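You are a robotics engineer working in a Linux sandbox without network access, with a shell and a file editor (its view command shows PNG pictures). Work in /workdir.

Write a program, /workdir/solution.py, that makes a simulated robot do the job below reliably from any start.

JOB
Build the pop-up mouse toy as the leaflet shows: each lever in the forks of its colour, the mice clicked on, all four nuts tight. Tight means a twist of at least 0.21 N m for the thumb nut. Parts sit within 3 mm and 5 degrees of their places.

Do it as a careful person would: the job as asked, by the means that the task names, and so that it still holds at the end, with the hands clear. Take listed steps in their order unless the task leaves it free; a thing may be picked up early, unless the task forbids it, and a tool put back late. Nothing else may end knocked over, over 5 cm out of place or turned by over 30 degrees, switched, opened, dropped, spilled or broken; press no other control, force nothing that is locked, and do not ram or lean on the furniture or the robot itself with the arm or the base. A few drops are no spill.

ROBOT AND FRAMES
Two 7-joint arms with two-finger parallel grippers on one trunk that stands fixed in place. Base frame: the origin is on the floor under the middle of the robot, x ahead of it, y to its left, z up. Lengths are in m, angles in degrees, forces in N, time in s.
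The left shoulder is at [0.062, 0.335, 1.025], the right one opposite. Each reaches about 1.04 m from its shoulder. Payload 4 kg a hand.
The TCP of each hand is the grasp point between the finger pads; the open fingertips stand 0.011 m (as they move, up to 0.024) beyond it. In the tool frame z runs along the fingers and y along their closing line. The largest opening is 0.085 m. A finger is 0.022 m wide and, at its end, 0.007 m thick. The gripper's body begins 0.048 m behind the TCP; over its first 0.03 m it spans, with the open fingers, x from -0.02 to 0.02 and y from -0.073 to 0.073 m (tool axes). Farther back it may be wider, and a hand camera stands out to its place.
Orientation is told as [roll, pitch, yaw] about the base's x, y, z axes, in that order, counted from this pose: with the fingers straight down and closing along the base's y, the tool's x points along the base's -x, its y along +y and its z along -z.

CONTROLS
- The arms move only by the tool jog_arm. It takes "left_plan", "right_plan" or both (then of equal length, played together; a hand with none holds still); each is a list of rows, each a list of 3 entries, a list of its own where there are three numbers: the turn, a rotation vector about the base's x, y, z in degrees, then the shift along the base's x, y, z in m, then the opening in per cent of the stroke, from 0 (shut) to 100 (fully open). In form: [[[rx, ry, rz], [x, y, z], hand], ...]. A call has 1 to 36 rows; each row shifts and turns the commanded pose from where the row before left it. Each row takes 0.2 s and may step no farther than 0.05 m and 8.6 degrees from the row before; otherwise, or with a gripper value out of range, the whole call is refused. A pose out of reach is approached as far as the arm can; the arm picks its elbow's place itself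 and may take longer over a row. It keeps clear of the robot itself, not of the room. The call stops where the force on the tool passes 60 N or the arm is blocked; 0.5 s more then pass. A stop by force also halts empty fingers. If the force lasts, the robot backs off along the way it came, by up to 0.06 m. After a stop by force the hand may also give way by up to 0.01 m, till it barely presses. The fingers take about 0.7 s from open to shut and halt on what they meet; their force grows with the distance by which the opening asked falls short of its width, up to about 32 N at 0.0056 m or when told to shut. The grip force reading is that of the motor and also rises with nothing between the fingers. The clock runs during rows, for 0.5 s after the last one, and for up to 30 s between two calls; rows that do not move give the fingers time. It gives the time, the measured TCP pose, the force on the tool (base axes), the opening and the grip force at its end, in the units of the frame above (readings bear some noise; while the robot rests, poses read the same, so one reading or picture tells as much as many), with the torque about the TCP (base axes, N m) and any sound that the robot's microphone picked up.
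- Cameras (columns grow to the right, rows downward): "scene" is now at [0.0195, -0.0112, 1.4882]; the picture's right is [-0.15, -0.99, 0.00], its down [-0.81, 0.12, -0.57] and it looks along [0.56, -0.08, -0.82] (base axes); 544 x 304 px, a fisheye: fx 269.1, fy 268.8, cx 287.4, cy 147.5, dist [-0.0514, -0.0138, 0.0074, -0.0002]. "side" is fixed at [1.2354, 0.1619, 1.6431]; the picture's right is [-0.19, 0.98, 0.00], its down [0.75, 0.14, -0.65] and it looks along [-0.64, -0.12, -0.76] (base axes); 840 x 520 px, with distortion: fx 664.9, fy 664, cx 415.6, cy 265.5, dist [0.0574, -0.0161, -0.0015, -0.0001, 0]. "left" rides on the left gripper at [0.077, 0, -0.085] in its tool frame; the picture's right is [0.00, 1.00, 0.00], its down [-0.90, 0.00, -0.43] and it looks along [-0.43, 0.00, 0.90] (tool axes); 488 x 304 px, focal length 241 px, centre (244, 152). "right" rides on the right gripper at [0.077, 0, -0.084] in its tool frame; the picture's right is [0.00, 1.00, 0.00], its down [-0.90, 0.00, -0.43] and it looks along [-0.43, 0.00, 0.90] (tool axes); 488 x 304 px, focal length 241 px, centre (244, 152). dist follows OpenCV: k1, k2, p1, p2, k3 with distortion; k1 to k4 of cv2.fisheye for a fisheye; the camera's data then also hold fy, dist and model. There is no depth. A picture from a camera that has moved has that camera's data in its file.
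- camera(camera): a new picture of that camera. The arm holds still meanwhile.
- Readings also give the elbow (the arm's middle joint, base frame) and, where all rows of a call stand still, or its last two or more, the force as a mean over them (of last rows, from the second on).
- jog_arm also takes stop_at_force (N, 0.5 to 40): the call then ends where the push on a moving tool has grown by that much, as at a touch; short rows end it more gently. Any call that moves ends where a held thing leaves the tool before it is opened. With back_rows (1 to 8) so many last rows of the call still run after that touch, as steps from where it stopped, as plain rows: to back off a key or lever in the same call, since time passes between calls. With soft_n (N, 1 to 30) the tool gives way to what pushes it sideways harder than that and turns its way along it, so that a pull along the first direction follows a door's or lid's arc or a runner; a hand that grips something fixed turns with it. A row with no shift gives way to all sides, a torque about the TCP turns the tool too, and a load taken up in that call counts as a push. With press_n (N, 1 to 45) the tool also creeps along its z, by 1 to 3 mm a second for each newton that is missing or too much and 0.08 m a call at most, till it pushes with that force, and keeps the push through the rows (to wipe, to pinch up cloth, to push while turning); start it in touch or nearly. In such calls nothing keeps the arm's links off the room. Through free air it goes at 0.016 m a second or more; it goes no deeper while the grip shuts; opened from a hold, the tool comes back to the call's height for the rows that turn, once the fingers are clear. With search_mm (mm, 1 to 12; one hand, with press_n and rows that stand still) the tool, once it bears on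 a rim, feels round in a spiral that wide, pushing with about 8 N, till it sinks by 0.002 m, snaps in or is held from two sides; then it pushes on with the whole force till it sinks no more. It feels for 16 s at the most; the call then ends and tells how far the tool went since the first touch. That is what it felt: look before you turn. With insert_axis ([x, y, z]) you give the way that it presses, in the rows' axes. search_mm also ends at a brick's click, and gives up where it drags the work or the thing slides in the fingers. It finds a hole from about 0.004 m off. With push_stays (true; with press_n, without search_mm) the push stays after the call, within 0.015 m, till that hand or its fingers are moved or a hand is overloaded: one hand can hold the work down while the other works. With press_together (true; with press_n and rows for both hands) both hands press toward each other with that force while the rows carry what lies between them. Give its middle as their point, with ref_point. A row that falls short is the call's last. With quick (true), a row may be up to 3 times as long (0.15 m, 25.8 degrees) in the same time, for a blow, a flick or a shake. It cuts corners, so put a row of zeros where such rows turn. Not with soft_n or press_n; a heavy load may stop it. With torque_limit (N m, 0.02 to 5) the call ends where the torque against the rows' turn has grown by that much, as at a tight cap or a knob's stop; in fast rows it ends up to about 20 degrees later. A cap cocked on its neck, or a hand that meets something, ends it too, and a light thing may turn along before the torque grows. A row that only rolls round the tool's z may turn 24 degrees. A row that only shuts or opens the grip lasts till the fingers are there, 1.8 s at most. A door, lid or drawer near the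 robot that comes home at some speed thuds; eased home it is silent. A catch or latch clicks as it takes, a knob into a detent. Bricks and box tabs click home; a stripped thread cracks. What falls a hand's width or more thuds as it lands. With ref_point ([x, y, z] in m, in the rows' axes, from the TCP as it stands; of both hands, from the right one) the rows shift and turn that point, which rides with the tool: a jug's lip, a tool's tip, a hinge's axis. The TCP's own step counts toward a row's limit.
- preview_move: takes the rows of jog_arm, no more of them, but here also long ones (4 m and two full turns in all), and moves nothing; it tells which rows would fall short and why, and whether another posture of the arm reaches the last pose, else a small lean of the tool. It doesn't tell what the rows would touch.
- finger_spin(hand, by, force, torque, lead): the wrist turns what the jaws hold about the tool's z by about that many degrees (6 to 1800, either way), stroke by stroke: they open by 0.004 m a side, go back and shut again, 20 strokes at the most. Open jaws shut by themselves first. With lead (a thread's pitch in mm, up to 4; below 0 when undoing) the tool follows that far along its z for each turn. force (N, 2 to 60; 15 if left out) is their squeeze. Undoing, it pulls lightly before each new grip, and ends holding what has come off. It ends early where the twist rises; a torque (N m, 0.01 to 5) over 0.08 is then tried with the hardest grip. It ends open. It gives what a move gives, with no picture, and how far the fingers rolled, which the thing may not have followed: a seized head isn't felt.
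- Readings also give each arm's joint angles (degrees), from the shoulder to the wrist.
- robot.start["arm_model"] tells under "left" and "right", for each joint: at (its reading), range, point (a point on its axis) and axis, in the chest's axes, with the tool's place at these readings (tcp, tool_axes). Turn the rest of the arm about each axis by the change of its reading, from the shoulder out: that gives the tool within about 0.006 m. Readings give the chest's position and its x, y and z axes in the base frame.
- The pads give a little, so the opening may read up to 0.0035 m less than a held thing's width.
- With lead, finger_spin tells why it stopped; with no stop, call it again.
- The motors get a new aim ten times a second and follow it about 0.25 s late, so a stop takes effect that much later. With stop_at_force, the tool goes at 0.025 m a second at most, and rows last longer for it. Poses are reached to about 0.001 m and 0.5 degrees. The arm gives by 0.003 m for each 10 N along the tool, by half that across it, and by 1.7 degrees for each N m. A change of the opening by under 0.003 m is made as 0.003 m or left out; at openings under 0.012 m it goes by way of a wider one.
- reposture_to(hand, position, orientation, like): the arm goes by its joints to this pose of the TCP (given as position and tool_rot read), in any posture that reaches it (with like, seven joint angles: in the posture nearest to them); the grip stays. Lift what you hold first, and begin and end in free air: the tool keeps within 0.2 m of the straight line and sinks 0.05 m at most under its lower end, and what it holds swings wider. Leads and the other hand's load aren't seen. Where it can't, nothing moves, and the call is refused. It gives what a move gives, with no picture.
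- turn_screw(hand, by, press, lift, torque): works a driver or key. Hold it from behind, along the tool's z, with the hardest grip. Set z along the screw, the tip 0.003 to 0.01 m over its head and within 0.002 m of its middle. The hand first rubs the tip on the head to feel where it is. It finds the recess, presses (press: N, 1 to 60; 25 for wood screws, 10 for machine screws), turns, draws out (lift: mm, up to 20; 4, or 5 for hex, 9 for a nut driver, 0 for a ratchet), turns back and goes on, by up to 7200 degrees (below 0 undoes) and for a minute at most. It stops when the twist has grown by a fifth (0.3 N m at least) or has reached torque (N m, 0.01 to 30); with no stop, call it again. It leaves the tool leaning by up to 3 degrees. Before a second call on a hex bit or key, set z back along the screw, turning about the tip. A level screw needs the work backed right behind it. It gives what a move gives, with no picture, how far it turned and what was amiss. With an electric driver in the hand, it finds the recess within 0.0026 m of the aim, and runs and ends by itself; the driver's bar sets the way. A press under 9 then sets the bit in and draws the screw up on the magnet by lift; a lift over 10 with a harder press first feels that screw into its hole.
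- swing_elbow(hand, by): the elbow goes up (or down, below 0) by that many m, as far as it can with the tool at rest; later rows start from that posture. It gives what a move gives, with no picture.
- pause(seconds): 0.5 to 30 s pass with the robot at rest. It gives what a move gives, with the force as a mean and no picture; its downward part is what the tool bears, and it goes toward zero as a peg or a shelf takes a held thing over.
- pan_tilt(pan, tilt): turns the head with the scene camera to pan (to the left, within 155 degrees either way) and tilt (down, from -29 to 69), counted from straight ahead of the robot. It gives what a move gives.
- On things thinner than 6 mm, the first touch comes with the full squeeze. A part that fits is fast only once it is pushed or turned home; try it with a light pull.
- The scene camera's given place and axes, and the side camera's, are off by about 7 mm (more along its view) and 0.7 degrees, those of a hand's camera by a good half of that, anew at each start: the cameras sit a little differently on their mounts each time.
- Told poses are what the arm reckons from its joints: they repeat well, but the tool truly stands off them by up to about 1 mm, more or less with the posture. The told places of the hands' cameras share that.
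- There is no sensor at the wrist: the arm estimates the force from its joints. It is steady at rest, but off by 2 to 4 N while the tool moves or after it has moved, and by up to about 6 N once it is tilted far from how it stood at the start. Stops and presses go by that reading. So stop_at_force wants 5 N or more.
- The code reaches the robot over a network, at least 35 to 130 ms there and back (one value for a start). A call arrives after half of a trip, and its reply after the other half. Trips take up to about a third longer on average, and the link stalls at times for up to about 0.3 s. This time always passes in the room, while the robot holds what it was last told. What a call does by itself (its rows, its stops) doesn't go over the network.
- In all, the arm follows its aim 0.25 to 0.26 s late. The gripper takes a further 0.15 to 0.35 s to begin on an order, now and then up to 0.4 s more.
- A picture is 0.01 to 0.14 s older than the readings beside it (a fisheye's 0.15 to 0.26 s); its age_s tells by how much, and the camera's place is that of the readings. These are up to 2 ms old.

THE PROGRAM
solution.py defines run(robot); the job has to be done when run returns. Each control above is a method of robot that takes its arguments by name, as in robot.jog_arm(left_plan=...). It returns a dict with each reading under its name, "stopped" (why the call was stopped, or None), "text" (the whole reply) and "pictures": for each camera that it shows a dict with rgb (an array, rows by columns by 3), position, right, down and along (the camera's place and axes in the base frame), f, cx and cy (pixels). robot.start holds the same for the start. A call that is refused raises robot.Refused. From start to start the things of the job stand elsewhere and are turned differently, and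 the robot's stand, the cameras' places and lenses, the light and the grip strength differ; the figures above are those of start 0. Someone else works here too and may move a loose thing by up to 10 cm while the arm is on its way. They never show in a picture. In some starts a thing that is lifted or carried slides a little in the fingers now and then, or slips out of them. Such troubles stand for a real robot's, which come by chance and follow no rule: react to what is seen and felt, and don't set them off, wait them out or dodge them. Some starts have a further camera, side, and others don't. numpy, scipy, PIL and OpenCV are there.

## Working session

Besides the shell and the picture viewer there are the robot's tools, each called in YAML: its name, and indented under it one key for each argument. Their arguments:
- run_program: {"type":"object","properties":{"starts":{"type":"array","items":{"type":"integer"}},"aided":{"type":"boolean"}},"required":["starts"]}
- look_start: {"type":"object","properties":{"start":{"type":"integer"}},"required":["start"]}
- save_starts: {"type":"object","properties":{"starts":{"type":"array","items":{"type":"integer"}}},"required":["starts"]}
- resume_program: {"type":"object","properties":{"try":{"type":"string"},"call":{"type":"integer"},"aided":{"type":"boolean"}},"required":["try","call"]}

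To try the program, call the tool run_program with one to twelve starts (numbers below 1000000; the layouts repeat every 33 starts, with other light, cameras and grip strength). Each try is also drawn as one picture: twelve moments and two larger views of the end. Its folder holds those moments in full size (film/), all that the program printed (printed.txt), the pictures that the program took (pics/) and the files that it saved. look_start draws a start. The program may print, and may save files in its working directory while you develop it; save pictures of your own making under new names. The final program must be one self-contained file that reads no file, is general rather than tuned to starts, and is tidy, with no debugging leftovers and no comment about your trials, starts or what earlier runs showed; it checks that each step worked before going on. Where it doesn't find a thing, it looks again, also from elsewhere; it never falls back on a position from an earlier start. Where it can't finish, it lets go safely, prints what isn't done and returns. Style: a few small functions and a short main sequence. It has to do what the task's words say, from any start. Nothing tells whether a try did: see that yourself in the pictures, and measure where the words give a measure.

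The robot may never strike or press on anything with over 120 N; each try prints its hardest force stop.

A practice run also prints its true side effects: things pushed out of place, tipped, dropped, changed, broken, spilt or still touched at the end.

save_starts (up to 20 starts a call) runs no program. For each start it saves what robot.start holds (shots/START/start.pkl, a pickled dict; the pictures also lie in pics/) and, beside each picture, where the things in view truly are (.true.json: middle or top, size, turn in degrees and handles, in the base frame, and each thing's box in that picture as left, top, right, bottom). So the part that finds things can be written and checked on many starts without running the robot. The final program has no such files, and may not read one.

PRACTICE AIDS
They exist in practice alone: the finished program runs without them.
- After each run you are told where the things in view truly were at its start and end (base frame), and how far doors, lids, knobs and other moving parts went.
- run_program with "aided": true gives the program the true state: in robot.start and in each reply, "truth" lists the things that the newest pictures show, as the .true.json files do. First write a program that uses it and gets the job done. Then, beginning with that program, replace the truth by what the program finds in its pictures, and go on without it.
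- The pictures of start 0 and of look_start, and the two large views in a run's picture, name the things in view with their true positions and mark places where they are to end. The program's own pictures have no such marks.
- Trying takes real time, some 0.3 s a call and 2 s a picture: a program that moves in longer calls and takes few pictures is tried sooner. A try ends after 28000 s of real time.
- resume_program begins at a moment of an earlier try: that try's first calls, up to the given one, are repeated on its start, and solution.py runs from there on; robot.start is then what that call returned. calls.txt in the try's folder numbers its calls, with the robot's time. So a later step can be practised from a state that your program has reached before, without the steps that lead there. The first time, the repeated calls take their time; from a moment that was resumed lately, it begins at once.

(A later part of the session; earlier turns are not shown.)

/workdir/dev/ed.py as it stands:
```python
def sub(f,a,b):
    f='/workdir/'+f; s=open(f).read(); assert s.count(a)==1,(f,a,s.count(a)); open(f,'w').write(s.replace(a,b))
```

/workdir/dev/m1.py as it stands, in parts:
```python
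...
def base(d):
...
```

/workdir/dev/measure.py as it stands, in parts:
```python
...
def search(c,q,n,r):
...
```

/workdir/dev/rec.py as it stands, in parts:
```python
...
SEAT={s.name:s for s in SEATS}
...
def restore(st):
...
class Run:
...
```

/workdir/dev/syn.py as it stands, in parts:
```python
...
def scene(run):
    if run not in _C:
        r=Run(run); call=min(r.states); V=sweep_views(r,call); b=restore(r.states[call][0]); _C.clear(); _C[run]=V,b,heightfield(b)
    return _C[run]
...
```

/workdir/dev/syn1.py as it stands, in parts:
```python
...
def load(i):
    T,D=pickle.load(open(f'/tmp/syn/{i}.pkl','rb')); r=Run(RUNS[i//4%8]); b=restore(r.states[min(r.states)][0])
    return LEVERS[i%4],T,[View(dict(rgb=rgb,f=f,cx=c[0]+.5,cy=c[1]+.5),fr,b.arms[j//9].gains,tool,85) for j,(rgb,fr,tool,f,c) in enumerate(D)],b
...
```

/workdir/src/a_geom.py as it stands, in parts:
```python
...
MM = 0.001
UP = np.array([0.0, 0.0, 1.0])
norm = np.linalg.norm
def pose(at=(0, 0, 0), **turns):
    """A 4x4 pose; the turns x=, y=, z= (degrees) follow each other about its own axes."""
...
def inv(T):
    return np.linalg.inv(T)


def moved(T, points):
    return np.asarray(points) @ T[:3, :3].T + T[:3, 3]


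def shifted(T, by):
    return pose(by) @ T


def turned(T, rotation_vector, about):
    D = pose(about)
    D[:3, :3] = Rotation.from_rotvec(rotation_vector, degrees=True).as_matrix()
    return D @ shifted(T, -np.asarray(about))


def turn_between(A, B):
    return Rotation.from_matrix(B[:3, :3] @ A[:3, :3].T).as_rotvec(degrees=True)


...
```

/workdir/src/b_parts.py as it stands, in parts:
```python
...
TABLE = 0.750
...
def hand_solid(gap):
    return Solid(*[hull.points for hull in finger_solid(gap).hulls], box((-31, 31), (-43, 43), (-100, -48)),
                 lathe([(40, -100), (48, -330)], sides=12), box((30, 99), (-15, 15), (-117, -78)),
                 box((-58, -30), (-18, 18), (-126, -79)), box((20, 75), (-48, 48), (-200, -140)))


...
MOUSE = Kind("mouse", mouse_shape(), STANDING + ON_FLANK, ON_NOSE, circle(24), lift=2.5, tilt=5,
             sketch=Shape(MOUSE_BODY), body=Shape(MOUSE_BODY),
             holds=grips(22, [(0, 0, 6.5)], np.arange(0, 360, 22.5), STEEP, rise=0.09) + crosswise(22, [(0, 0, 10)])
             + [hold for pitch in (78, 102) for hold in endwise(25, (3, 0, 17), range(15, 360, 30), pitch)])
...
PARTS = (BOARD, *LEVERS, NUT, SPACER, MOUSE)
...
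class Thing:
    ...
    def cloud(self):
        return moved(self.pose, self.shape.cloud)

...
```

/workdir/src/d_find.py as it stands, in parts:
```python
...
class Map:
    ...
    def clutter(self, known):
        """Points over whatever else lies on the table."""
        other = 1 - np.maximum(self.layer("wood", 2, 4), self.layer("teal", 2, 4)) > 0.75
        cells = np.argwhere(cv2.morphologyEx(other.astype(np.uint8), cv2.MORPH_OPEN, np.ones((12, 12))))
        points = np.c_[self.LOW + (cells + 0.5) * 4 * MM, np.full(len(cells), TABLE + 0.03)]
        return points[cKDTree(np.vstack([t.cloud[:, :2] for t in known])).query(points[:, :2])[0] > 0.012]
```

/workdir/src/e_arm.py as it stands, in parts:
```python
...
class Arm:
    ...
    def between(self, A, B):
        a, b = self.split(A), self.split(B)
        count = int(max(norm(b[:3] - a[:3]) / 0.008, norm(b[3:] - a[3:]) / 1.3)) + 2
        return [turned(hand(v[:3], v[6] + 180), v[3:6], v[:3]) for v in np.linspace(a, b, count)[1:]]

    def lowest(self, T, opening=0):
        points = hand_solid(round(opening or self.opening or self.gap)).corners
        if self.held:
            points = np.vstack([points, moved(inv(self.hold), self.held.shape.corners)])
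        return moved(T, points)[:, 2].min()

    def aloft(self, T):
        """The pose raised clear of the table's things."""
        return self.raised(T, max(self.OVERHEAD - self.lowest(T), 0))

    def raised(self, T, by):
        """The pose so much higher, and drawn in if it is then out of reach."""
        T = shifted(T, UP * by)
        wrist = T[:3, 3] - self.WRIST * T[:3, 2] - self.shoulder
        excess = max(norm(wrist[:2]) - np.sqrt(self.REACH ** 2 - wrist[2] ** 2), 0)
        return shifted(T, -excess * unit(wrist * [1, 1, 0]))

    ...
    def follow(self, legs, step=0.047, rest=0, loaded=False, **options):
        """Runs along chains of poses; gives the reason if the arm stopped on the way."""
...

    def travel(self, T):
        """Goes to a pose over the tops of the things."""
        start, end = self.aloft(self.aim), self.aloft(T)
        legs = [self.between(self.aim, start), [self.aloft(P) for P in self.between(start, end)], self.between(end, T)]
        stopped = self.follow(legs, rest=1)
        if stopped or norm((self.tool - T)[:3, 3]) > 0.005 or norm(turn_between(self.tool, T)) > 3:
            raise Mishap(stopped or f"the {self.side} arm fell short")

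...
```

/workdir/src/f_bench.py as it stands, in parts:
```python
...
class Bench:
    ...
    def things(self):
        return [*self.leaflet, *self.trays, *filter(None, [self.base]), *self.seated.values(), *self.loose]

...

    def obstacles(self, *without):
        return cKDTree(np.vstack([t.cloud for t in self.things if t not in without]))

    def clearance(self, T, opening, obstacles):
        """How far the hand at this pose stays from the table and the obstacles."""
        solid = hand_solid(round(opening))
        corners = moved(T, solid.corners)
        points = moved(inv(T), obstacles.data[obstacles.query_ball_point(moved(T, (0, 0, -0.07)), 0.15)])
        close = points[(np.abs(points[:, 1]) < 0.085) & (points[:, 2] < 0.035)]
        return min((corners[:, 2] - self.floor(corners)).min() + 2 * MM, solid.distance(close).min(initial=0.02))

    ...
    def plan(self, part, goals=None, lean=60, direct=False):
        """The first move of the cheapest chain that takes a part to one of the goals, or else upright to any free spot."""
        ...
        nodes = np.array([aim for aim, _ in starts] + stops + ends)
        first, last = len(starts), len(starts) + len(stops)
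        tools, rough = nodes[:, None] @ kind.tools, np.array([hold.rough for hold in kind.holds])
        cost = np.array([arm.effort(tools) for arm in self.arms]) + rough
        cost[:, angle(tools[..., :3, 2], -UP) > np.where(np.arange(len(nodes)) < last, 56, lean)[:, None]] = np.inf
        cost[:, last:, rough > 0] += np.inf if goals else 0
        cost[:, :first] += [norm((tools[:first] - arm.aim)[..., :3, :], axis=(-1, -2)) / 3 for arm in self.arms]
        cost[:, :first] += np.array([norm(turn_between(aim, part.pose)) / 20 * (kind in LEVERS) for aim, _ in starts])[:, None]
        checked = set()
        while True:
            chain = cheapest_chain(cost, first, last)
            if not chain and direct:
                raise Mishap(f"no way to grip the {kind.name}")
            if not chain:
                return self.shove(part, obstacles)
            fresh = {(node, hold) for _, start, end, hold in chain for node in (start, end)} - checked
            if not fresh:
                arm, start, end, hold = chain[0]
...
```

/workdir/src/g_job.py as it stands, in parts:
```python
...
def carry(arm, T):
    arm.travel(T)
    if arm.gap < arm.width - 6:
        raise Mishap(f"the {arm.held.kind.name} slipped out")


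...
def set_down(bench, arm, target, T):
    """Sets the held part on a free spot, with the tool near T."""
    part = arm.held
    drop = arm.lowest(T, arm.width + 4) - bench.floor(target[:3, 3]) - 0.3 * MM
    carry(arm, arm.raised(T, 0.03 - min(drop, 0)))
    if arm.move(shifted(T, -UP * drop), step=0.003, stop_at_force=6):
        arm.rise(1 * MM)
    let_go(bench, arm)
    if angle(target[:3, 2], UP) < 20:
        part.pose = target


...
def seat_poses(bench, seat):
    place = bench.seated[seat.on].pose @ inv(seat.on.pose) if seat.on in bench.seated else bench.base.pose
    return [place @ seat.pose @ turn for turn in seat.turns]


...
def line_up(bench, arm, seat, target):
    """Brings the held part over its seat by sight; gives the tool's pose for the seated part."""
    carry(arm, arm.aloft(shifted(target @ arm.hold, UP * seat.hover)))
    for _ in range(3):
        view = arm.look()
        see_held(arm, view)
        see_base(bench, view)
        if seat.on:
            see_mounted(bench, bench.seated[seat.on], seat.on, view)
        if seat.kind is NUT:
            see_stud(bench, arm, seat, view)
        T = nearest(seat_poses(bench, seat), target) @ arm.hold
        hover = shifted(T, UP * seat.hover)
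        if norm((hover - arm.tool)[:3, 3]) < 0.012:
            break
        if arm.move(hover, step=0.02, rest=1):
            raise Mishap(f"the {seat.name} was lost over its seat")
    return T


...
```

```bash
cd /workdir; grep -h "^Looking" runs/0{16,17,18,19,20,21,22,23,24,25}_*/printed.txt | sed 's/row [0-9]*/row N/' | cut -c1-120 | sort | uniq -c | sort -rn; grep -n -B40 "!! see_part" runs/025_start153/log.txt | grep -v "settle" | cut -c1-200
```

```text
     24 Looking over the table again: chaos: the held thing left the tool.
     13 Looking over the table again: stopped in row N (left hand): the held thing left the tool; the commanded pose is now the 
     13 Looking over the table again: no way to move the mouse.
     12 Looking over the table again: no mouse is to be seen.
     11 Looking over the table again: the mouse is not where it was.
     10 Looking over the table again: the base or a tray is not to be seen.
     10 Looking over the table again: no way to move the nut.
      8 Looking over the table again: stopped in row N (right hand): the held thing left the tool; the commanded pose is now the
      7 Looking over the table again: the left arm fell short.
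      7 Looking over the table again: no blue lever is to be seen.
      6 Looking over the table again: the front right nut does not go in.
      5 Looking over the table again: no way to grip the nut.
      5 Looking over the table again: no board is to be seen.
      4 Looking over the table again: the nut is not where it was.
      4 Looking over the table again: the blue lever has been tipped over and is to be found anew.
      3 Looking over the table again: the toy has been pushed back to show what lies under its paddles.
      3 Looking over the table again: the rear left nut does not go in.
      3 Looking over the table again: the base has moved.
      2 Looking over the table again: the right arm fell short.
      2 Looking over the table again: the front left nut is not to be seen in its place.
      2 Looking over the table again: the board is not where it was.
      2 Looking over the table again: no way to move the blue lever.
      2 Looking over the table again: no steady view of the mouse.
      1 Looking over the table again: the spacer is not where it was.
      1 Looking over the table again: the fingers missed the nut.
      1 Looking over the table again: the fingers missed the blue lever.
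      1 Looking over the table again: the fingers met something beside the nut.
      1 Looking over the table again: the fingers met something beside the board.
      1 Looking over the table again: no way to move the spacer.
494-  #280 t495 jog_ar r 8  p[400.1 -560.0 1000.3] r[0.0 0.2 155.2] F[-0.7 1.2 0.2] M[-0.16 -0.20 -0.13] g84.8 q[95 -34 102 98 34 77 -24]  
497-survey 23s leaflet 0.71 [739.0 87.8 754.1 -0.1 0.2 1.0]; lever tray 0.82 [560.0 364.4 749.2 -0.1 -0.2 0.1]; spacer tray 0.64 [560.3 -244.8 748.8 -0.1 -0.1 0.0]; base 0.00 [580.0 68.4 750.1 -0.1 0.
498-== make_room (state at call 280, t495)
499-- approach
500-plan 0.8s mouse left w22 pick [488.5 195.8 778.2 180.0 -7.3 -17.6] lean 7 put [466.1 438.7 787.5 180.0 -7.3 12.4] lean 7 final False
501-  #281 t519 jog_ar l 1  p[400.0 560.2 1000.0] r[-0.3 -0.1 -154.8] F[2.2 -0.6 -1.0] M[-0.13 0.15 -0.20] g85.2 q[109 -21 133 97 16 69 -5]  
502-  #282 t526 repost l   p[400.2 560.2 1000.2] r[-0.3 0.0 -155.0] F[1.1 -1.3 0.3] M[0.09 0.12 -0.11] g85.2 q[-38 17 -5 96 2 68 7]  
503-  #283 t530 jog_ar l 13  p[488.2 195.1 827.9] r[0.5 7.3 162.3] F[0.6 0.3 1.0] M[-0.28 -0.06 -0.22] g85.2 q[5 33 -17 111 17 31 -15]  
508-see_part mouse [486.0 197.0 761.0 -83.8 73.6 -102.3] d[0.1 0.4 1.1][11.9 -3.3 -0.2] 
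510-see_around 0.1s lever tray d[-0.5 0.8 -0.6][-0.1 0.2 0.1]
511-plan 0.6s mouse left w22 pick [496.4 193.6 781.1 180.0 13.3 -18.2] lean 13 put [454.7 -179.7 778.9 180.0 -50.0 30.0] lean 50 final True
512-- grip
513-  #285 t533 jog_ar l 6  p[496.0 192.9 828.1] r[0.1 -13.1 162.0] F[2.3 -1.5 -0.2] M[-0.10 0.34 -0.29] g29.6 q[10 44 -12 87 9 63 -7]  
514-  #286 t534 jog_ar l 2  p[496.7 193.6 805.9] r[0.1 -13.3 161.5] F[2.5 -2.5 0.2] M[0.06 0.34 -0.27] g29.6 q[10 46 -12 87 9 61 -7]  
515-  #287 t536 jog_ar l 8 {'stop_at_force': 7} p[496.5 194.1 780.6] r[0.1 -13.3 161.5] F[3.0 -2.2 0.1] M[0.15 0.43 -0.39] g29.6 q[11 48 -11 88 10 58 -7]  
516-  #288 t538 jog_ar l 3  p[496.6 194.2 780.7] r[0.1 -13.3 162.0] F[1.4 -0.7 -0.4] M[0.00 0.33 -0.33] g21.2 q[11 48 -11 88 10 58 -7]  
517-- set_down
518-  #289 t542 jog_ar l 16  p[454.2 -180.3 809.0] r[0.0 49.9 -149.9] F[3.8 0.5 1.4] M[-0.18 0.55 0.04] g21.2 q[90 74 45 55 6 68 -103]  
519-  #290 t545 jog_ar l 12 {'stop_at_force': 6} p[454.9 -179.6 779.7] r[-0.1 50.0 -149.9] F[1.6 2.0 2.5] M[-0.35 0.28 0.00] g21.2 q[89 77 45 55 6 67 -104]  
520-- let_go
521-  #291 t546 jog_ar l 3  p[455.0 -179.5 778.6] r[-0.1 50.0 -149.9] F[3.8 1.1 1.8] M[-0.31 0.52 0.10] g36.4 q[89 77 45 55 6 67 -104]  
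522-  #292 t548 jog_ar l 4  p[446.7 -183.8 809.7] r[-0.1 50.0 -149.9] F[2.1 2.1 2.0] M[-0.55 0.34 -0.26] g36.4 q[90 74 45 54 6 69 -103]  
523-== mouse on the white lever (state at call 292, t548)
524-- approach
525-plan 0.3s mouse right w22 pick [468.0 -172.0 781.5 180.0 0.0 -15.0] lean 0 put [605.4 -0.1 827.6 179.8 -0.1 -42.5] lean 0 final True
526-  #293 t553 jog_ar l 23  p[400.0 559.9 999.9] r[0.1 -0.3 -155.1] F[1.6 -1.5 -0.3] M[-0.10 0.25 -0.16] g36.4 q[-2 20 44 96 -14 70 24]  
527-  #294 t554 jog_ar r 1  p[399.9 -559.9 1000.3] r[0.0 0.2 155.2] F[-0.3 0.9 -0.3] M[-0.24 -0.10 0.00] g84.8 q[95 -34 102 98 34 77 -24]  
528-  #295 t559 repost r   p[399.6 -559.7 1000.4] r[0.2 0.2 155.2] F[0.3 0.9 0.1] M[-0.16 -0.12 0.08] g84.8 q[-4 18 41 97 -13 69 23]  
529-  #296 t563 jog_ar r 14  p[468.4 -172.0 831.3] r[-0.1 -0.1 164.8] F[-0.2 0.9 0.5] M[-0.23 -0.04 0.05] g84.8 q[37 34 23 106 -19 43 -18]  
534:!! see_part: Mishap the mouse is not where it was
```

```bash
cd /workdir; cat dev/rec.py dev/chaos.py dev/quick.py dev/p1.py; for r in runs/021_* runs/025_* runs/023_* runs/018_* runs/019_*; do grep -H "^see_part\|^see_base" $r/log.txt | python -c "
import sys,re
for l in sys.stdin:
    m=re.search(r' d\[(\S+) (\S+) (\S+)\]',l)
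    if m and (float(m[1])**2+float(m[2])**2)**.5>7: print(l.strip()[5:170])
"; done
```

```text
from lib import *
import lib
KINDS={k.name:k for k in [BASE,*LEVERS,MOUSE,SPACER,BOARD,NUT,RACK,TRAY,LEAFLET]}
SEAT={s.name:s for s in SEATS}
class R: start=pickle.load(open('/workdir/shots/0/start.pkl','rb'))
def rundir(r): return glob.glob(f'/workdir/runs/{r}')[0] if '_' in r else glob.glob(f'/workdir/runs/{int(r):03d}_*')[0]
def restore(st):
    b=Bench(R)
    for n,T,seat in st['things']:
        t=Thing(KINDS[n],T)
        if t.kind is LEAFLET: b.leaflet.append(t)
        elif t.kind in(RACK,TRAY): b.trays.append(t)
        elif t.kind is BASE: b.base=t
        elif seat: b.seated[SEAT[seat]]=t
        else: b.loose.append(t)
    for a,(fix,gains,aim,opening,_) in zip(b.arms,st['arms']): a.fix,a.gains,a.aim,a.opening=fix,gains,aim,opening
    for t in b.seated.values(): t.fast=t.kind in(MOUSE,NUT)
    b.slide=st['slide']; b.clutter=cKDTree(np.zeros((1,3))); return b
class Run:
    def __init__(s,r):
        s.dir=rundir(r); s.rec,s.states=pickle.load(open(s.dir+'/rec.pkl','rb'))
        s.pics={e[1]:e for e in s.rec if e[0]=='pic'}; s.looks={e[1]:e for e in s.rec if e[0]=='look'}
    def picture(s,call):
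        fs=sorted(glob.glob(f'{s.dir}/pics/*.png'),key=lambda f:int(os.path.basename(f).split('_')[0]))[-len(s.pics):]; f=fs[sorted(s.pics).index(call)]; return dict(s.pics[call][2],rgb=cv2.imread(f)[...,::-1].copy())
    def look(s,call):
        _,_,side,tool,gap,snap,held,hold=s.looks[call]; b=restore(snap); arm=b.arms[side=='right']
        rot=Rotation.from_matrix((tool@pose(y=180))[:3,:3]).as_euler('xyz',degrees=True)
        arm.reading={f'{side}_position':tool[:3,3],f'{side}_tool_rot':rot,f'{side}_finger_gap':gap/1000}
        if held is not None: arm.held,arm.hold=b.things[held],hold
        return b,arm,arm.view(s.picture(call),tool)
    def truth(s,call): return s.pics[call][3] or []
def main():
    # rec.py out run call... : overlays of the things as believed before each look
    r=Run(sys.argv[2]); ims=[]
    for c in map(int,sys.argv[3:]):
        b,arm,v=r.look(c); z=float(os.environ.get('Z',1.3))
        I=cv2.resize(v.rgb[...,::-1].astype(np.uint8),None,fx=z,fy=z,interpolation=cv2.INTER_CUBIC)
        if not os.environ.get('RAW'):
          for t in b.things:
            if t.kind in(RACK,TRAY,LEAFLET): continue
            P,n=v.outline(t.shape,t.pose,b.screens(t,v)); q=v.project(P); way,w=v.nearest_edges(q,n,1.5) if len(q) else (np.zeros(0),np.zeros(0))
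            for p,o in zip((q+.5)*z,(abs(way)<.8)&(w>.3)): cv2.circle(I,(int(p[0]),int(p[1])),0,(0,255,0) if o else (255,0,255),-1)
        cv2.putText(I,str(c),(3,14),0,.5,(0,0,255),1); ims.append(I)
    n=int(os.environ.get('C',2))
    while len(ims)%n and len(ims)>1: ims.append(np.zeros_like(ims[0]))
    cv2.imwrite(sys.argv[1],np.vstack([np.hstack(ims[i:i+n]) for i in range(0,len(ims),n)]))
def sweep_views(r,end):
    """The 18 views of the survey that ended at or before call `end`."""
    calls=[c for c in sorted(r.pics) if c<=end and c not in r.looks][-18:]; V=[]
    vs=[e for e in r.rec if e[0]=='view']
    for c in calls:
        p=r.picture(c); e=[e for e in vs if e[1]>=c and np.allclose(e[7],p['position'])][0]
        V.append(View(p,e[5],e[6],e[3],round(e[4])))
    return V
def offline_survey(r,call,before=None):
    b=restore(r.states[before or call][0]); V=sweep_views(r,call)
    b.arms[0].sweep=lambda s:V; b.arms[1].sweep=lambda s:[]; b.use=lambda a:0
    b.survey(); return b,V
def alltruth(r,call):
    T={}
    for c in [c for c in sorted(r.pics) if c<=call][-18:]:
        for t in r.truth(c): T[t['name'],tuple(t['centre'])]=t
    return list(T.values())
def report(b,tr):
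    o=[]
    for th in b.loose:
        t,d=tmatch(th.kind,th.middle,tr)
        o.append(f"{th.kind.name[:3]} {th.score:.2f}"+('?' if not t else (f" !{d*1000:.0f}mm" if d>.004 else '')+(f" !z{(th.middle[2]-t['centre'][2])*1000:.0f}" if abs(th.middle[2]-t['centre'][2])>.004 else '')+(f" !t{th.tilt:.0f}/{t['tilt']}" if abs(th.tilt-t['tilt'])>6 else f" t{th.tilt:.0f}"*int(th.tilt>10))))
    return '; '.join(o)
if __name__=='__main__': main()
_P = dict(board=0.6); _PD = 0.3; _CH = dict(arm=None, rng=None, n=Counter())
_carry = carry
def carry(arm, T):
    if _CH['rng'] is None: _CH['rng'] = np.random.default_rng(int(arm.robot.start['pictures']['left']['rgb'].sum()) + _N['call'])
    name = arm.held.kind.name; key = len(_B[0].seated)
    if _CH['rng'].random() < _P.get(name, _PD) and _CH['n'][key] < 3:
        _CH['n'][key] += 1; call = arm.call
        def cut(control, **o):
            del arm.call
            k = f'{arm.side}_plan'; rows = o[k]; n = int(_CH['rng'].integers(0, max(len(rows) - 2, 1)))
            call(control, **{k: [[r, s, g if i < n else round((arm.width + 5) / .85, 1)] for i, (r, s, g) in enumerate(rows[:n + 5])]})
            _log(f'CHAOS {name} row {n}/{len(rows)}')
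            call(control, **{k: [[[0, 0, 0], [0, 0, 0], 0]] * 3})
            return 'chaos: the held thing left the tool'
        arm.call = cut
    _carry(arm, T)
MEASURE = False
_screw, _inspect = screw_home, inspect
def screw_home(bench, arm, seat, T):
    if MEASURE and seat is STEPS[4][0]:
        _screw(bench, arm, seat, T)
        arm.move(shifted(arm.aim, -UP * 0.035), step=0.01, rest=2); arm.set_opening(0); _log('MEASURE'); arm.follow([], rest=3, loaded=True)
        for k in range(10): arm.move(turned(arm.aim, -UP * 1.0, arm.aim[:3, 3]), rest=3, loaded=True)
        arm.move(arm.tool, rest=3, loaded=True); arm.set_opening(41); arm.rise(0.035); _log('MEASURED'); return
    _log('- quick spin'); part = arm.held
    arm.call("finger_spin", hand=arm.side, by=360, lead=1.25); arm.aim = arm.tool; part.fast, arm.held = True, None
    arm.set_opening(arm.width + 12); arm.rise(0.035)
def inspect(bench, arm, part, seat):
    return _inspect(bench, arm, part, seat) or (seat.kind is NUT and seat_of(bench, part) is seat)
# p1.py RUN CALL kindname: plan for the part nearest to the base, at growing stuck
from rec import *
r=Run(sys.argv[1]); b=restore(r.states[int(sys.argv[2])][0]); p=min((t for t in b.loose if t.kind.name==sys.argv[3]),key=lambda t:norm(t.middle-b.base.middle))
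for k in range(5):
    t0=time.time()
    try: m=b.plan(p); print(b.stuck,m.arm.side,m.width,six(m.pick),angle(m.pick[:3,2],-UP),six(m.put),m.final,b.clearance(m.pick,m.width and m.width+6,b.obstacles(p)),time.time()-t0); break
    except Mishap as e: print(e,time.time()-t0)
m=b.plan(b.base,[b.base.pose],direct=True); print('base',m.arm.side,six(inv(b.base.pose)@m.pick),b.clearance(m.pick,34,b.obstacles(b.base)))
021_start141/log.txt:see_part mouse [668.9 411.1 755.0 -0.0 -0.0 162.7] d[0.9 7.1 0.0][-0.0 0.0 -77.3] err[0.9 1.1 0.7] yaw0.7 tilt 0.0/0
021_start143/log.txt:see_part mouse [707.9 -157.7 750.0 0.0 -0.1 -125.1] d[-4.1 6.3 0.0][-0.1 -0.0 -65.1] err[-0.1 -0.7 0.6] yaw-0.1 tilt 0.1/0
021_start143/log.txt:see_part mouse [721.9 -111.5 750.0 0.0 -0.0 -129.4] d[-6.1 4.5 0.0][0.0 -0.0 -99.4] err[-0.1 -0.5 0.6] yaw-0.4 tilt 0.0/0
021_start154/log.txt:see_part mouse [568.8 -117.0 755.0 -0.1 0.1 -167.6] d[0.8 7.0 0.0][0.1 -0.0 -77.6] err[-0.2 1.0 0.7] yaw0.4 tilt 0.1/0
021_start155/log.txt:see_part mouse [600.7 340.4 755.0 0.0 0.0 -30.2] d[0.7 -7.6 0.0][0.0 0.0 -90.2] err[-0.3 -0.6 0.7] yaw-1.2 tilt 0.0/0
021_start155/log.txt:see_part mouse [531.4 -168.9 750.0 -0.0 0.0 135.7] d[3.4 7.1 0.0][0.0 -0.0 -104.3] err[0.4 0.1 0.7] yaw-0.3 tilt 0.0/0
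025_start150/log.txt:see_part mouse [665.2 296.4 755.0 0.0 0.1 172.7] d[1.2 -7.6 0.0][-0.1 -0.0 82.7]
025_start153/log.txt:see_part mouse [460.7 -181.9 755.0 0.0 -0.0 -52.7] d[-7.3 -5.9 0.0][0.0 -0.0 -82.7]
025_start153/log.txt:see_part mouse [621.4 281.0 755.0 0.0 -0.0 163.5] d[5.4 5.0 0.0][-0.0 0.0 -76.5]
025_start157/log.txt:see_part mouse [478.2 96.3 771.7 147.3 -14.8 -130.9] d[2.2 8.3 21.7][-19.2 -143.6 -9.2]
025_start157/log.txt:see_part mouse [471.6 98.8 750.0 0.0 0.1 -142.9] d[-6.6 2.5 -21.7][111.4 96.6 -23.6]
025_start157/log.txt:see_part mouse [471.1 75.2 750.0 -0.0 0.0 -154.3] d[-4.9 7.2 -0.0][0.1 0.0 -94.3]
025_start157/log.txt:see_part mouse [469.0 -14.0 750.0 -0.0 0.0 21.4] d[-7.0 -18.0 0.0][-0.0 0.0 -38.6]
025_start158/log.txt:see_part mouse [552.8 205.8 755.0 0.0 0.0 -60.3] d[-7.2 -2.2 0.0][0.0 0.0 -90.3]
023_start145/log.txt:see_part mouse [509.1 -322.3 755.0 -0.1 0.0 -44.4] d[-6.9 1.7 -0.0][-0.1 0.0 -44.4] err[0.1 0.7 0.6] yaw-1.4 tilt 0.1/0
023_start145/log.txt:see_part mouse [541.0 57.1 761.0 90.4 -15.2 114.4] d[12.7 8.0 -1.8][-0.9 -11.9 0.4] err[2.4 0.7 -0.1] yaw-89.6 tilt 90.3/90
023_start145/log.txt:see_part mouse [535.1 53.3 763.1 102.9 -16.5 112.3] d[10.8 5.9 2.2][68.5 46.6 -6.3] err[2.1 1.1 0.2] yaw-131.7 tilt 102.4/103
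023_start148/log.txt:see_part blue lever [571.4 153.8 769.1 -81.0 5.0 61.3] d[-10.6 -7.4 0.7][-0.6 -1.0 -0.0] err[0.2 -1.0 1.0] yaw-22.7 tilt 81.0/79
023_start148/log.txt:see_part blue lever [557.0 136.6 769.4 -80.2 5.5 64.5] d[3.6 -10.1 0.6][-0.9 -0.6 3.7] err[0.2 -0.5 1.4] yaw-22.5 tilt 80.3/79
023_start148/log.txt:see_part blue lever [551.6 141.5 768.6 -79.5 4.8 64.4] d[-5.4 4.9 -0.8][1.0 0.4 -0.2] err[-5.2 4.4 0.9] yaw-22.6 tilt 79.5/79
023_start148/log.txt:see_part mouse [562.5 320.6 765.9 -83.7 -23.6 179.7] d[9.1 9.1 -7.3][-47.4 103.2 20.2] err[1.0 -2.0 1.3] yaw75.7 tilt 84.2/85
018_start139/log.txt:see_part mouse [743.4 -122.9 750.0 0.0 0.1 17.8] d[-0.6 -10.9 0.0][-0.1 0.1 -72.2] err[-0.6 -0.9 0.7] yaw-0.2 tilt 0.1/0
018_start140/log.txt:see_part mouse [756.7 38.0 750.0 -0.0 0.0 -130.6] d[-7.3 -2.0 0.0][0.0 0.0 -100.6] err[-0.3 -0.0 0.7] yaw-0.6 tilt 0.0/0
018_start156/log.txt:see_part mouse [830.0 289.4 763.8 -112.0 43.2 13.1] d[-2.5 10.2 -5.8][-5.4 27.7 10.1] err[-0.3 -0.0 0.1] yaw-116.9 tilt 105.9/103
018_start156/log.txt:see_part mouse [625.1 412.9 755.0 -0.0 0.0 -139.5] d[1.1 8.9 0.0][0.0 0.0 -49.5] err[-0.9 1.9 0.7] yaw0.5 tilt 0.0/0
018_start156/log.txt:see_part mouse [599.7 353.7 755.0 0.0 -0.0 -86.0] d[-8.3 -2.3 0.0][0.0 -0.0 -86.0] err[-1.3 -0.3 0.7] yaw-0.0 tilt 0.0/0
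019_start137/log.txt:see_part nut [618.7 35.5 836.1 0.2 -0.0 -39.0] d[-5.0 -6.5 0.3][0.6 -0.2 2.6] err[-0.3 -0.5 1.1] yaw-180.0 tilt 0.2/0
019_start152/log.txt:see_part mouse [771.5 -138.4 765.4 166.0 63.6 -35.0] d[5.9 -4.0 2.6][-14.8 -12.8 -24.3] err[-0.1 -1.3 -0.5] yaw164.0 tilt 115.6/103
019_start152/log.txt:see_part mouse [599.7 407.0 755.0 -0.1 0.0 -112.7] d[7.7 7.0 0.0][0.1 0.0 7.3] err[-0.3 -1.0 0.7] yaw0.3 tilt 0.1/0
019_start152/log.txt:see_part mouse [555.4 414.6 755.0 0.0 -0.0 -174.0] d[3.4 6.6 0.0][-0.0 -0.0 -84.0] err[-0.6 -0.4 0.7] yaw0.0 tilt 0.0/0
019_start162/log.txt:see_part mouse [784.9 -100.5 750.0 -0.0 0.0 -97.7] d[-7.1 3.5 0.0][0.0 0.0 -67.7] err[-1.1 -0.5 0.7] yaw0.3 tilt 0.0/0
019_start162/log.txt:see_part mouse [785.5 -151.3 750.0 -0.0 -0.0 -161.6] d[-6.5 4.7 0.0][-0.0 0.0 -101.6] err[-0.5 -0.3 0.6] yaw0.4 tilt 0.0/0
```

```bash
cd /workdir; python - <<'E'
import cv2,glob,numpy as np
ims=[]
for s in range(0,33,2):
    f=glob.glob(f'shots/{s}/pics/*scene.png')
    if f: ims.append(cv2.imread(f[0])[20:220,60:500])
ims=ims[:15]
cv2.imwrite('/tmp/o.png',np.vstack([np.hstack(ims[i:i+3]) for i in range(0,len(ims)-2,3)]))
E
```

```text
(no output)
```

View /tmp/o.png

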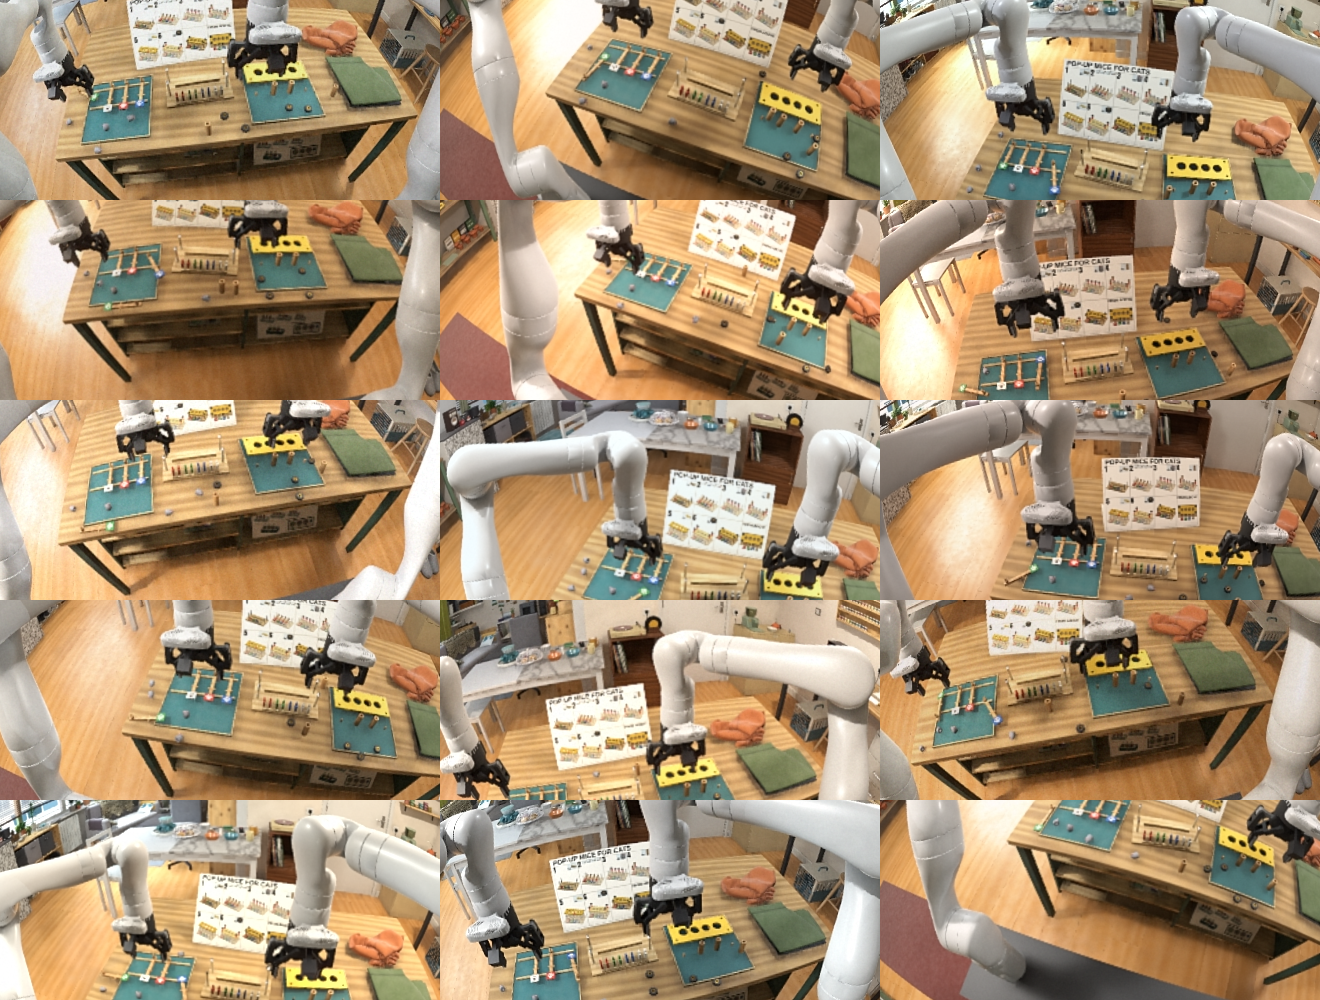

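```bash
cd /workdir; cp -r src /tmp/src_025; cd dev; python - <<'E'
from ed import sub
sub('src/e_arm.py','''    def lowest(self, T, opening=0):
        points = hand_solid(round(opening or self.opening or self.gap)).corners
        if self.held:
            points = np.vstack([points, moved(inv(self.hold), self.held.shape.corners)])
        return moved(T, points)[:, 2].min()

    def aloft(self, T):
        """The pose raised clear of the table's things."""
        return self.raised(T, max(self.OVERHEAD - self.lowest(T), 0))
''','''    def points(self, T, opening=0):
        """Points on the hand and its load at this pose."""
        points = hand_solid(round(opening or self.opening or self.gap)).corners
        if self.held:
            points = np.vstack([points, moved(inv(self.hold), np.vstack([self.held.shape.corners, self.held.shape.cloud]))])
        return moved(T, points)

    def aloft(self, T):
        """The pose raised clear of the table's things."""
        return self.raised(T, max(self.OVERHEAD - self.points(T)[:, 2].min(), 0))

    def skim(self, way, relief):
        """The poses brought down to the heights that the relief asks for, with gentle slopes."""
        heights = np.array([T[2, 3] + (relief(points) - points[:, 2]).max() for T, points in zip(way, map(self.points, way))])
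        return [self.raised(T, (heights - 2.5 * MM * np.abs(np.arange(len(way)) - k)).max() - T[2, 3]) for k, T in enumerate(way)]
''')
sub('src/e_arm.py','''    def travel(self, T):
        """Goes to a pose over the tops of the things."""
        start, end = self.aloft(self.aim), self.aloft(T)
        legs = [self.between(self.aim, start), [self.aloft(P) for P in self.between(start, end)], self.between(end, T)]
        stopped = self.follow(legs, rest=1)
''','''    def travel(self, T, relief=None):
        """Goes to a pose over the tops of the things; with their relief, lower and slower."""
        start, end = (self.aim, T) if relief else (self.aloft(self.aim), self.aloft(T))
        way = [start] + self.between(start, end)
        way = self.skim(way, relief) if relief else [self.aloft(P) for P in way]
        stopped = self.follow([self.between(self.aim, way[0]), way[1:], self.between(way[-1], T)], 0.03 if relief else 0.047, rest=1)
''')
sub('src/f_bench.py','''    def obstacles(self, *without):
''','''    def relief(self, load):
        """Tells at what heights a load clears the things near given points, even the loose ones that someone has moved."""
        def cells(points):
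            return tuple(((points[:, :2] + 1) / (5 * MM)).astype(int).T)

        def spread(clouds, reach):
            tops = np.full((500, 400), TABLE)
            for points in clouds:
                np.maximum.at(tops, cells(points), points[:, 2])
            return cv2.dilate(tops, cv2.getStructuringElement(cv2.MORPH_ELLIPSE, (reach // 5 * 2 + 1,) * 2))

        every, loose = ([t.cloud for t in things if t is not load] for things in (self.things, self.loose))
        heights = np.maximum(spread(every, 25) + 0.025, spread(loose + [self.clutter.data + 0.04 * UP], 110) + 0.008)
        unseen = 0.07 if any(map(self.lacking, PARTS)) else 0.035
        return lambda points: heights[cells(points)].clip(TABLE + unseen, Arm.OVERHEAD)

    def obstacles(self, *without):
''')
sub('src/g_job.py','''def carry(arm, T):
    arm.travel(T)
''','''def carry(bench, arm, T):
    """Carries the held part low over the table, so that it does not bounce away if it slips out."""
    arm.travel(T, bench.relief(arm.held))
''')
sub('src/g_job.py','arm.lowest(T, arm.width + 4)','arm.points(T, arm.width + 4)[:, 2].min()')
sub('src/g_job.py','carry(arm, arm.raised(','carry(bench, arm, arm.raised(')
sub('src/g_job.py','carry(arm, arm.aloft(','carry(bench, arm, arm.aloft(')
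sub('src/f_bench.py','''        checked = set()
''','''        cost[:, first:] += 4 * norm(nodes[first:, :3, 3] - part.middle, axis=1)[:, None]
        checked = set()
''')
E
grep -n "lowest" ../src/*; sed -i 's/def carry(arm, T):/def carry(bench, arm, T):/; s/_carry(arm, T)/_carry(bench, arm, T)/' chaos.py; cat lib.py | head -30
```

```text
import sys,pickle,glob,time,json,os
sys.path.insert(0,'/workdir/dev')
for _f in sorted(glob.glob('/workdir/src/[a-z]_*.py')): exec(compile(open(_f).read(),_f,'exec'))
np.set_printoptions(suppress=True,linewidth=200,precision=2)
from tab import truth
from ortho import stack
SURV=[100,101,104,107,110,119,122,123,125,128,129,131]
def toolof(c): T=np.eye(4); T[:3,:3]=c['tR']; T[:3,3]=c['tp']; return T
def survey_views(s):
    S,st=pickle.load(open(f'/workdir/runs/008_start{s}/shots.pkl','rb')); V=[]; F={}
    for a in('left','right'):
        P=[c for c in S if c['arm']==a]; F[a]=calibrate(P,[toolof(c) for c in P])
        for c in P: v=View(c,camera_frame(c)@F[a][0],F[a][1],toolof(c),85); v.arm=a; V.append(v)
    return V,F
def six(T): return np.r_[T[:3,3]*1000,Rotation.from_matrix(T[:3,:3]).as_euler('xyz',degrees=True)]
def draw(view,items,z=3,pad=8,box_=None):
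    qs=[];cs=[]
    for shape,T in items:
        P,n=view.outline(shape,T); q=view.project(P); way,w=view.nearest_edges(q,n,1.5); qs.append(q); cs.append((abs(way)<.8)&(w>.3))
    q=np.vstack(qs); ok=np.concatenate(cs)
    if not len(q): return np.zeros((10,10,3),np.uint8)
    lo=np.maximum(q.min(0)-pad,0).astype(int); hi=(q.max(0)+pad).astype(int)
    if box_: lo,hi=np.array(box_[:2]),np.array(box_[2:])
    I=cv2.resize(view.rgb[lo[1]:hi[1],lo[0]:hi[0],::-1].astype(np.uint8),None,fx=z,fy=z,interpolation=cv2.INTER_CUBIC)
    for p,o in zip((q-lo+.5)*z,ok): cv2.circle(I,(int(p[0]),int(p[1])),1 if z>2 else 0,(0,255,0) if o else (255,0,255),-1)
    return I
def tname(kind): return {'base':'toy base','mouse':'mouse head','spacer':'wooden spacer','board':'cheese board','nut':'thumb nut'}.get(kind.name,kind.name.replace('lever','paddle lever') if kind in LEVERS else None)
def tmatch(kind,p,tr):
    c=[t for t in tr if t['name']==tname(kind)]
    if not c: return None,9
```

```bash
cd /workdir/dev; python - <<'E'
from ed import sub
sub('src/f_bench.py','''        cost[:, first:] += 4 * norm(nodes[first:, :3, 3] - part.middle, axis=1)[:, None]
''','''        cost += sum(2 * norm((nodes - T)[:, None, :3, 3], axis=-1) for T in (part.pose, goals[0] if goals else part.pose))
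''')
sub('src/f_bench.py','''spread(every, 25) + 0.025,''','''spread(every, 25) + 0.02 + load.shape.radius / 5,''')
E
cat > c1.py <<'E'
# c1.py RUN...: the carries of each first move, offline: least clearance and heights
from rec import *
for run in sys.argv[1:]:
    r=Run(run); names=dict((int(c),n) for n,c in __import__('re').findall(r'== (.*) \(state at call (\d+)',open(r.dir+'/log.txt').read()))
    for c,(st,cl) in sorted(r.states.items()):
        if names[c] not in SEAT: continue
        b=restore(st); seat=SEAT[names[c]]; b.clutter=cKDTree(cl)
        ps=[p for p in b.loose if p.kind is seat.kind]
        if not ps: continue
        p=min(ps,key=lambda part: norm(part.middle - moved(b.base.pose, seat.pose[:3, 3])))
        m=b.plan(p) if p.kind is MOUSE and p.tilt>30 else b.plan(p,seat_poses(b,seat),seat.lean)
        if not m.width: continue
        a=m.arm; a.aim=m.pick; a.opening=0; a.held,a.hold=p,inv(m.held)@m.pick; a.reading=dict(a.reading); a.reading[a.side+'_finger_gap']=m.width/1000
        T=a.aloft(shifted(m.put,UP*seat.hover)) if m.final and not(p.kind is MOUSE and p.tilt>30) else a.raised(m.put,.03)
        P=[a.aim]
        def call(control,**o):
            for t,s,g in o[a.side+'_plan']:
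                for k in range(3): P.append(shifted(turned(P[-1],np.array(t)/3,P[-1][:3,3]),np.array(s)/3))
            return 'x' if len(o[a.side+'_plan'])<36 else None
        a.call=call; t0=time.time()
        try: a.travel(T,b.relief(p))
        except Mishap: pass
        dt=time.time()-t0; ob=b.obstacles(p)
        Q=[X for X in P if norm((X-P[0])[:2,3])>.004 or norm(turn_between(X,P[0]))>2] or P
        hand_=min(b.clearance(X,m.width,ob) for X in Q); load=min(ob.query(moved(X@inv(a.hold),p.shape.cloud[::5]))[0].min() for X in Q)
        h=np.array([moved(X@inv(a.hold),p.shape.corners)[:,2].min()-TABLE for X in P])*1000
        print(run[-3:],c,seat.name[:16].ljust(16),f'rows {len(P)//3} len {norm((T-m.pick)[:2,3]):.2f} hand {hand_*1000:.0f} load {load*1000:.0f} mean h {h.mean():.0f} {dt:.2f}s',h[::6].round().astype(int))
E
export OMP_NUM_THREADS=1 OPENBLAS_NUM_THREADS=1; python c1.py 025_start150 025_start153 025_start158 | cut -c1-220
```

```text
150 78 red lever        rows 14 len 0.21 hand 20 load 21 mean h 86 0.07s [ 14  60  75  88 103 110 110 110]
150 96 green lever      rows 25 len 0.49 hand 20 load 20 mean h 80 0.07s [ -1  46  78  78  75  72  73  74  86 107 110  97 110]
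150 113 blue lever       rows 15 len 0.24 hand 20 load 20 mean h 91 0.06s [ 13  71  93 108 110  98  93 110]
150 130 white lever      rows 13 len 0.14 hand 20 load 17 mean h 53 0.07s [14 48 54 69 69 69 35]
150 158 mouse on the red rows 17 len 0.30 hand 20 load 23 mean h 80 0.07s [  6  52  68  62  77  92 107 110 110]
150 189 mouse on the gre rows 24 len 0.11 hand 20 load 32 mean h 68 0.07s [ 0 47 78 78 79 79 78 79 79 78 78 50 35]
150 252 mouse on the gre rows 12 len 0.17 hand 20 load 34 mean h 54 0.06s [-1 46 70 70 70 43 37]
150 325 mouse on the blu rows 10 len 0.12 hand 20 load 33 mean h 51 0.07s [-1 46 70 70 43 37]
150 620 mouse on the whi rows 17 len 0.34 hand 20 load 33 mean h 71 0.07s [45 78 78 78 78 78 78 70 35]
150 712 mouse on the whi rows 15 len 0.30 hand 20 load 32 mean h 69 0.07s [43 78 78 78 78 78 76 35]
153 56 red lever        rows 12 len 0.20 hand 20 load 21 mean h 90 0.07s [ 14  71  85 105 110 110 110]
153 74 green lever      rows 20 len 0.42 hand 20 load 21 mean h 74 0.07s [ -1  40  48  56  64  70  92 106 109  93 110]
153 91 blue lever       rows 14 len 0.23 hand 20 load 20 mean h 91 0.06s [ 14  73  95 110 110  96  91 110]
153 108 white lever      rows 22 len 0.40 hand 20 load 21 mean h 89 0.07s [ 15  48  63  78  93 108 110 105  96 100 110 110]
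153 125 mouse on the red rows 22 len 0.39 hand 20 load 22 mean h 72 0.07s [  0  35  53  83  94 110 111  93  69  75  50  35]
153 158 mouse on the gre rows 19 len 0.18 hand 20 load 32 mean h 65 0.07s [ 0 47 78 78 78 78 78 78 78 35]
153 193 mouse on the blu rows 22 len 0.37 hand 20 load 20 mean h 89 0.07s [  6  64  78  78  82  97 110 110 105 102  97 110]
153 229 mouse on the whi rows 26 len 0.13 hand 20 load 31 mean h 70 0.07s [ 1 47 78 78 80 81 80 80 80 80 79 78 50 35]
153 292 mouse on the whi rows 14 len 0.22 hand 20 load 20 mean h 87 0.07s [  5  62  75  90 105 110 110 110]
153 341 mouse on the whi rows 16 len 0.28 hand 20 load 20 mean h 85 0.07s [  6  53  77  84  88 103 110 110 110]
153 370 rear left spacer rows 23 len 0.40 hand 20 load 20 mean h 93 0.07s [  5  62  70  85 100 110 110 104 104 105 110 110]
153 424 rear left spacer rows 23 len 0.40 hand 20 load 20 mean h 94 0.07s [  5  62  72  87 102 110 110 104 104 105 110 110]
153 443 rear right space rows 17 len 0.26 hand 20 load 19 mean h 70 0.07s [  5  46  55  55  55  67  97 110 110]
153 463 front left space rows 31 len 0.59 hand 20 load 20 mean h 83 0.07s [ -1  47  78  73  58  56  60  75  90 105 110 105 104 104 110 110]
153 480 front right spac rows 24 len 0.42 hand 20 load 21 mean h 75 0.07s [  0  47  78  78  75  60  55  63  78  93 108 110 110]
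153 497 cheese board     rows 19 len 0.32 hand 20 load 20 mean h 101 0.07s [ 20  78 100 110 110 112 112 112 112 112]
153 512 rear left nut    rows 15 len 0.25 hand 20 load 19 mean h 85 0.07s [  0  48  72  87 102 110 110 116]
153 539 rear right nut   rows 17 len 0.31 hand 20 load 21 mean h 72 0.07s [  5  35  40  55  70  85 101 110 115]
153 557 front left nut   rows 25 len 0.49 hand 20 load 20 mean h 70 0.07s [ -1  35  35  35  39  54  69  84  99 101 102 110 116]
153 586 front right nut  rows 16 len 0.21 hand 20 load 23 mean h 34 0.07s [-3 37 37 37 37 36 35 35 35]
158 56 red lever        rows 14 len 0.20 hand 20 load 21 mean h 86 0.06s [ 12  58  73  88 103 110 110 110]
158 74 green lever      rows 18 len 0.24 hand 20 load 19 mean h 64 0.07s [ 0 47 78 78 78 78 78 75 53 30]
158 101 blue lever       rows 30 len 0.21 hand 20 load 20 mean h 96 0.08s [  5  64  89 110 109 108 109 110 110 110  95  95  95  95  88 110]
158 118 white lever      rows 21 len 0.40 hand 20 load 21 mean h 87 0.07s [ 13  48  63  78  93 108 110 103  95 102 110]
158 135 mouse on the red rows 20 len 0.02 hand 20 load 47 mean h 65 0.07s [-1 46 78 78 78 78 78 77 77 54 30]
158 172 mouse on the gre rows 20 len 0.34 hand 20 load 20 mean h 85 0.07s [  4  63  70  62  77  92 107 110 108  97 110]
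158 197 mouse on the blu rows 20 len 0.15 hand 20 load 24 mean h 34 0.07s [-1 35 35 35 35 35 35 35 35 35 35]
158 234 mouse on the whi rows 20 len 0.11 hand 20 load 32 mean h 66 0.07s [-1 46 78 78 78 78 78 78 78 49 35]
158 286 mouse on the whi rows 19 len 0.33 hand 20 load 24 mean h 72 0.07s [  0  36  49  64  67  68  83  98 105 110]
158 317 rear left spacer rows 12 len 0.22 hand 20 load 21 mean h 77 0.07s [ -1  45  65  85 105 110 110]
158 334 rear right space rows 13 len 0.22 hand 20 load 21 mean h 81 0.07s [  3  61  68  77  97 110 110]
158 351 front left space rows 25 len 0.45 hand 20 load 20 mean h 86 0.07s [  4  61  69  59  74  89 104 110  98  90 105 110 110]
158 368 front right spac rows 20 len 0.34 hand 20 load 21 mean h 74 0.07s [  4  63  70  55  47  62  77  92 107 110 110]
158 385 cheese board     rows 19 len 0.31 hand 20 load 21 mean h 101 0.07s [ 20  78 100 110 110 110 111 112 112 112]
158 400 rear left nut    rows 16 len 0.29 hand 20 load 20 mean h 84 0.07s [ -1  51  66  81  96 101 110 110 116]
158 420 rear right nut   rows 7 len 0.09 hand 20 load 23 mean h 30 0.06s [ 4 35 35 30]
158 448 front left nut   rows 22 len 0.40 hand 20 load 20 mean h 80 0.07s [  4  35  41  56  71  86 101 101 102 110 110 116]
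158 465 front right nut  rows 16 len 0.27 hand 20 load 21 mean h 75 0.07s [ -3  35  49  64  79  95 110 110 115]
```

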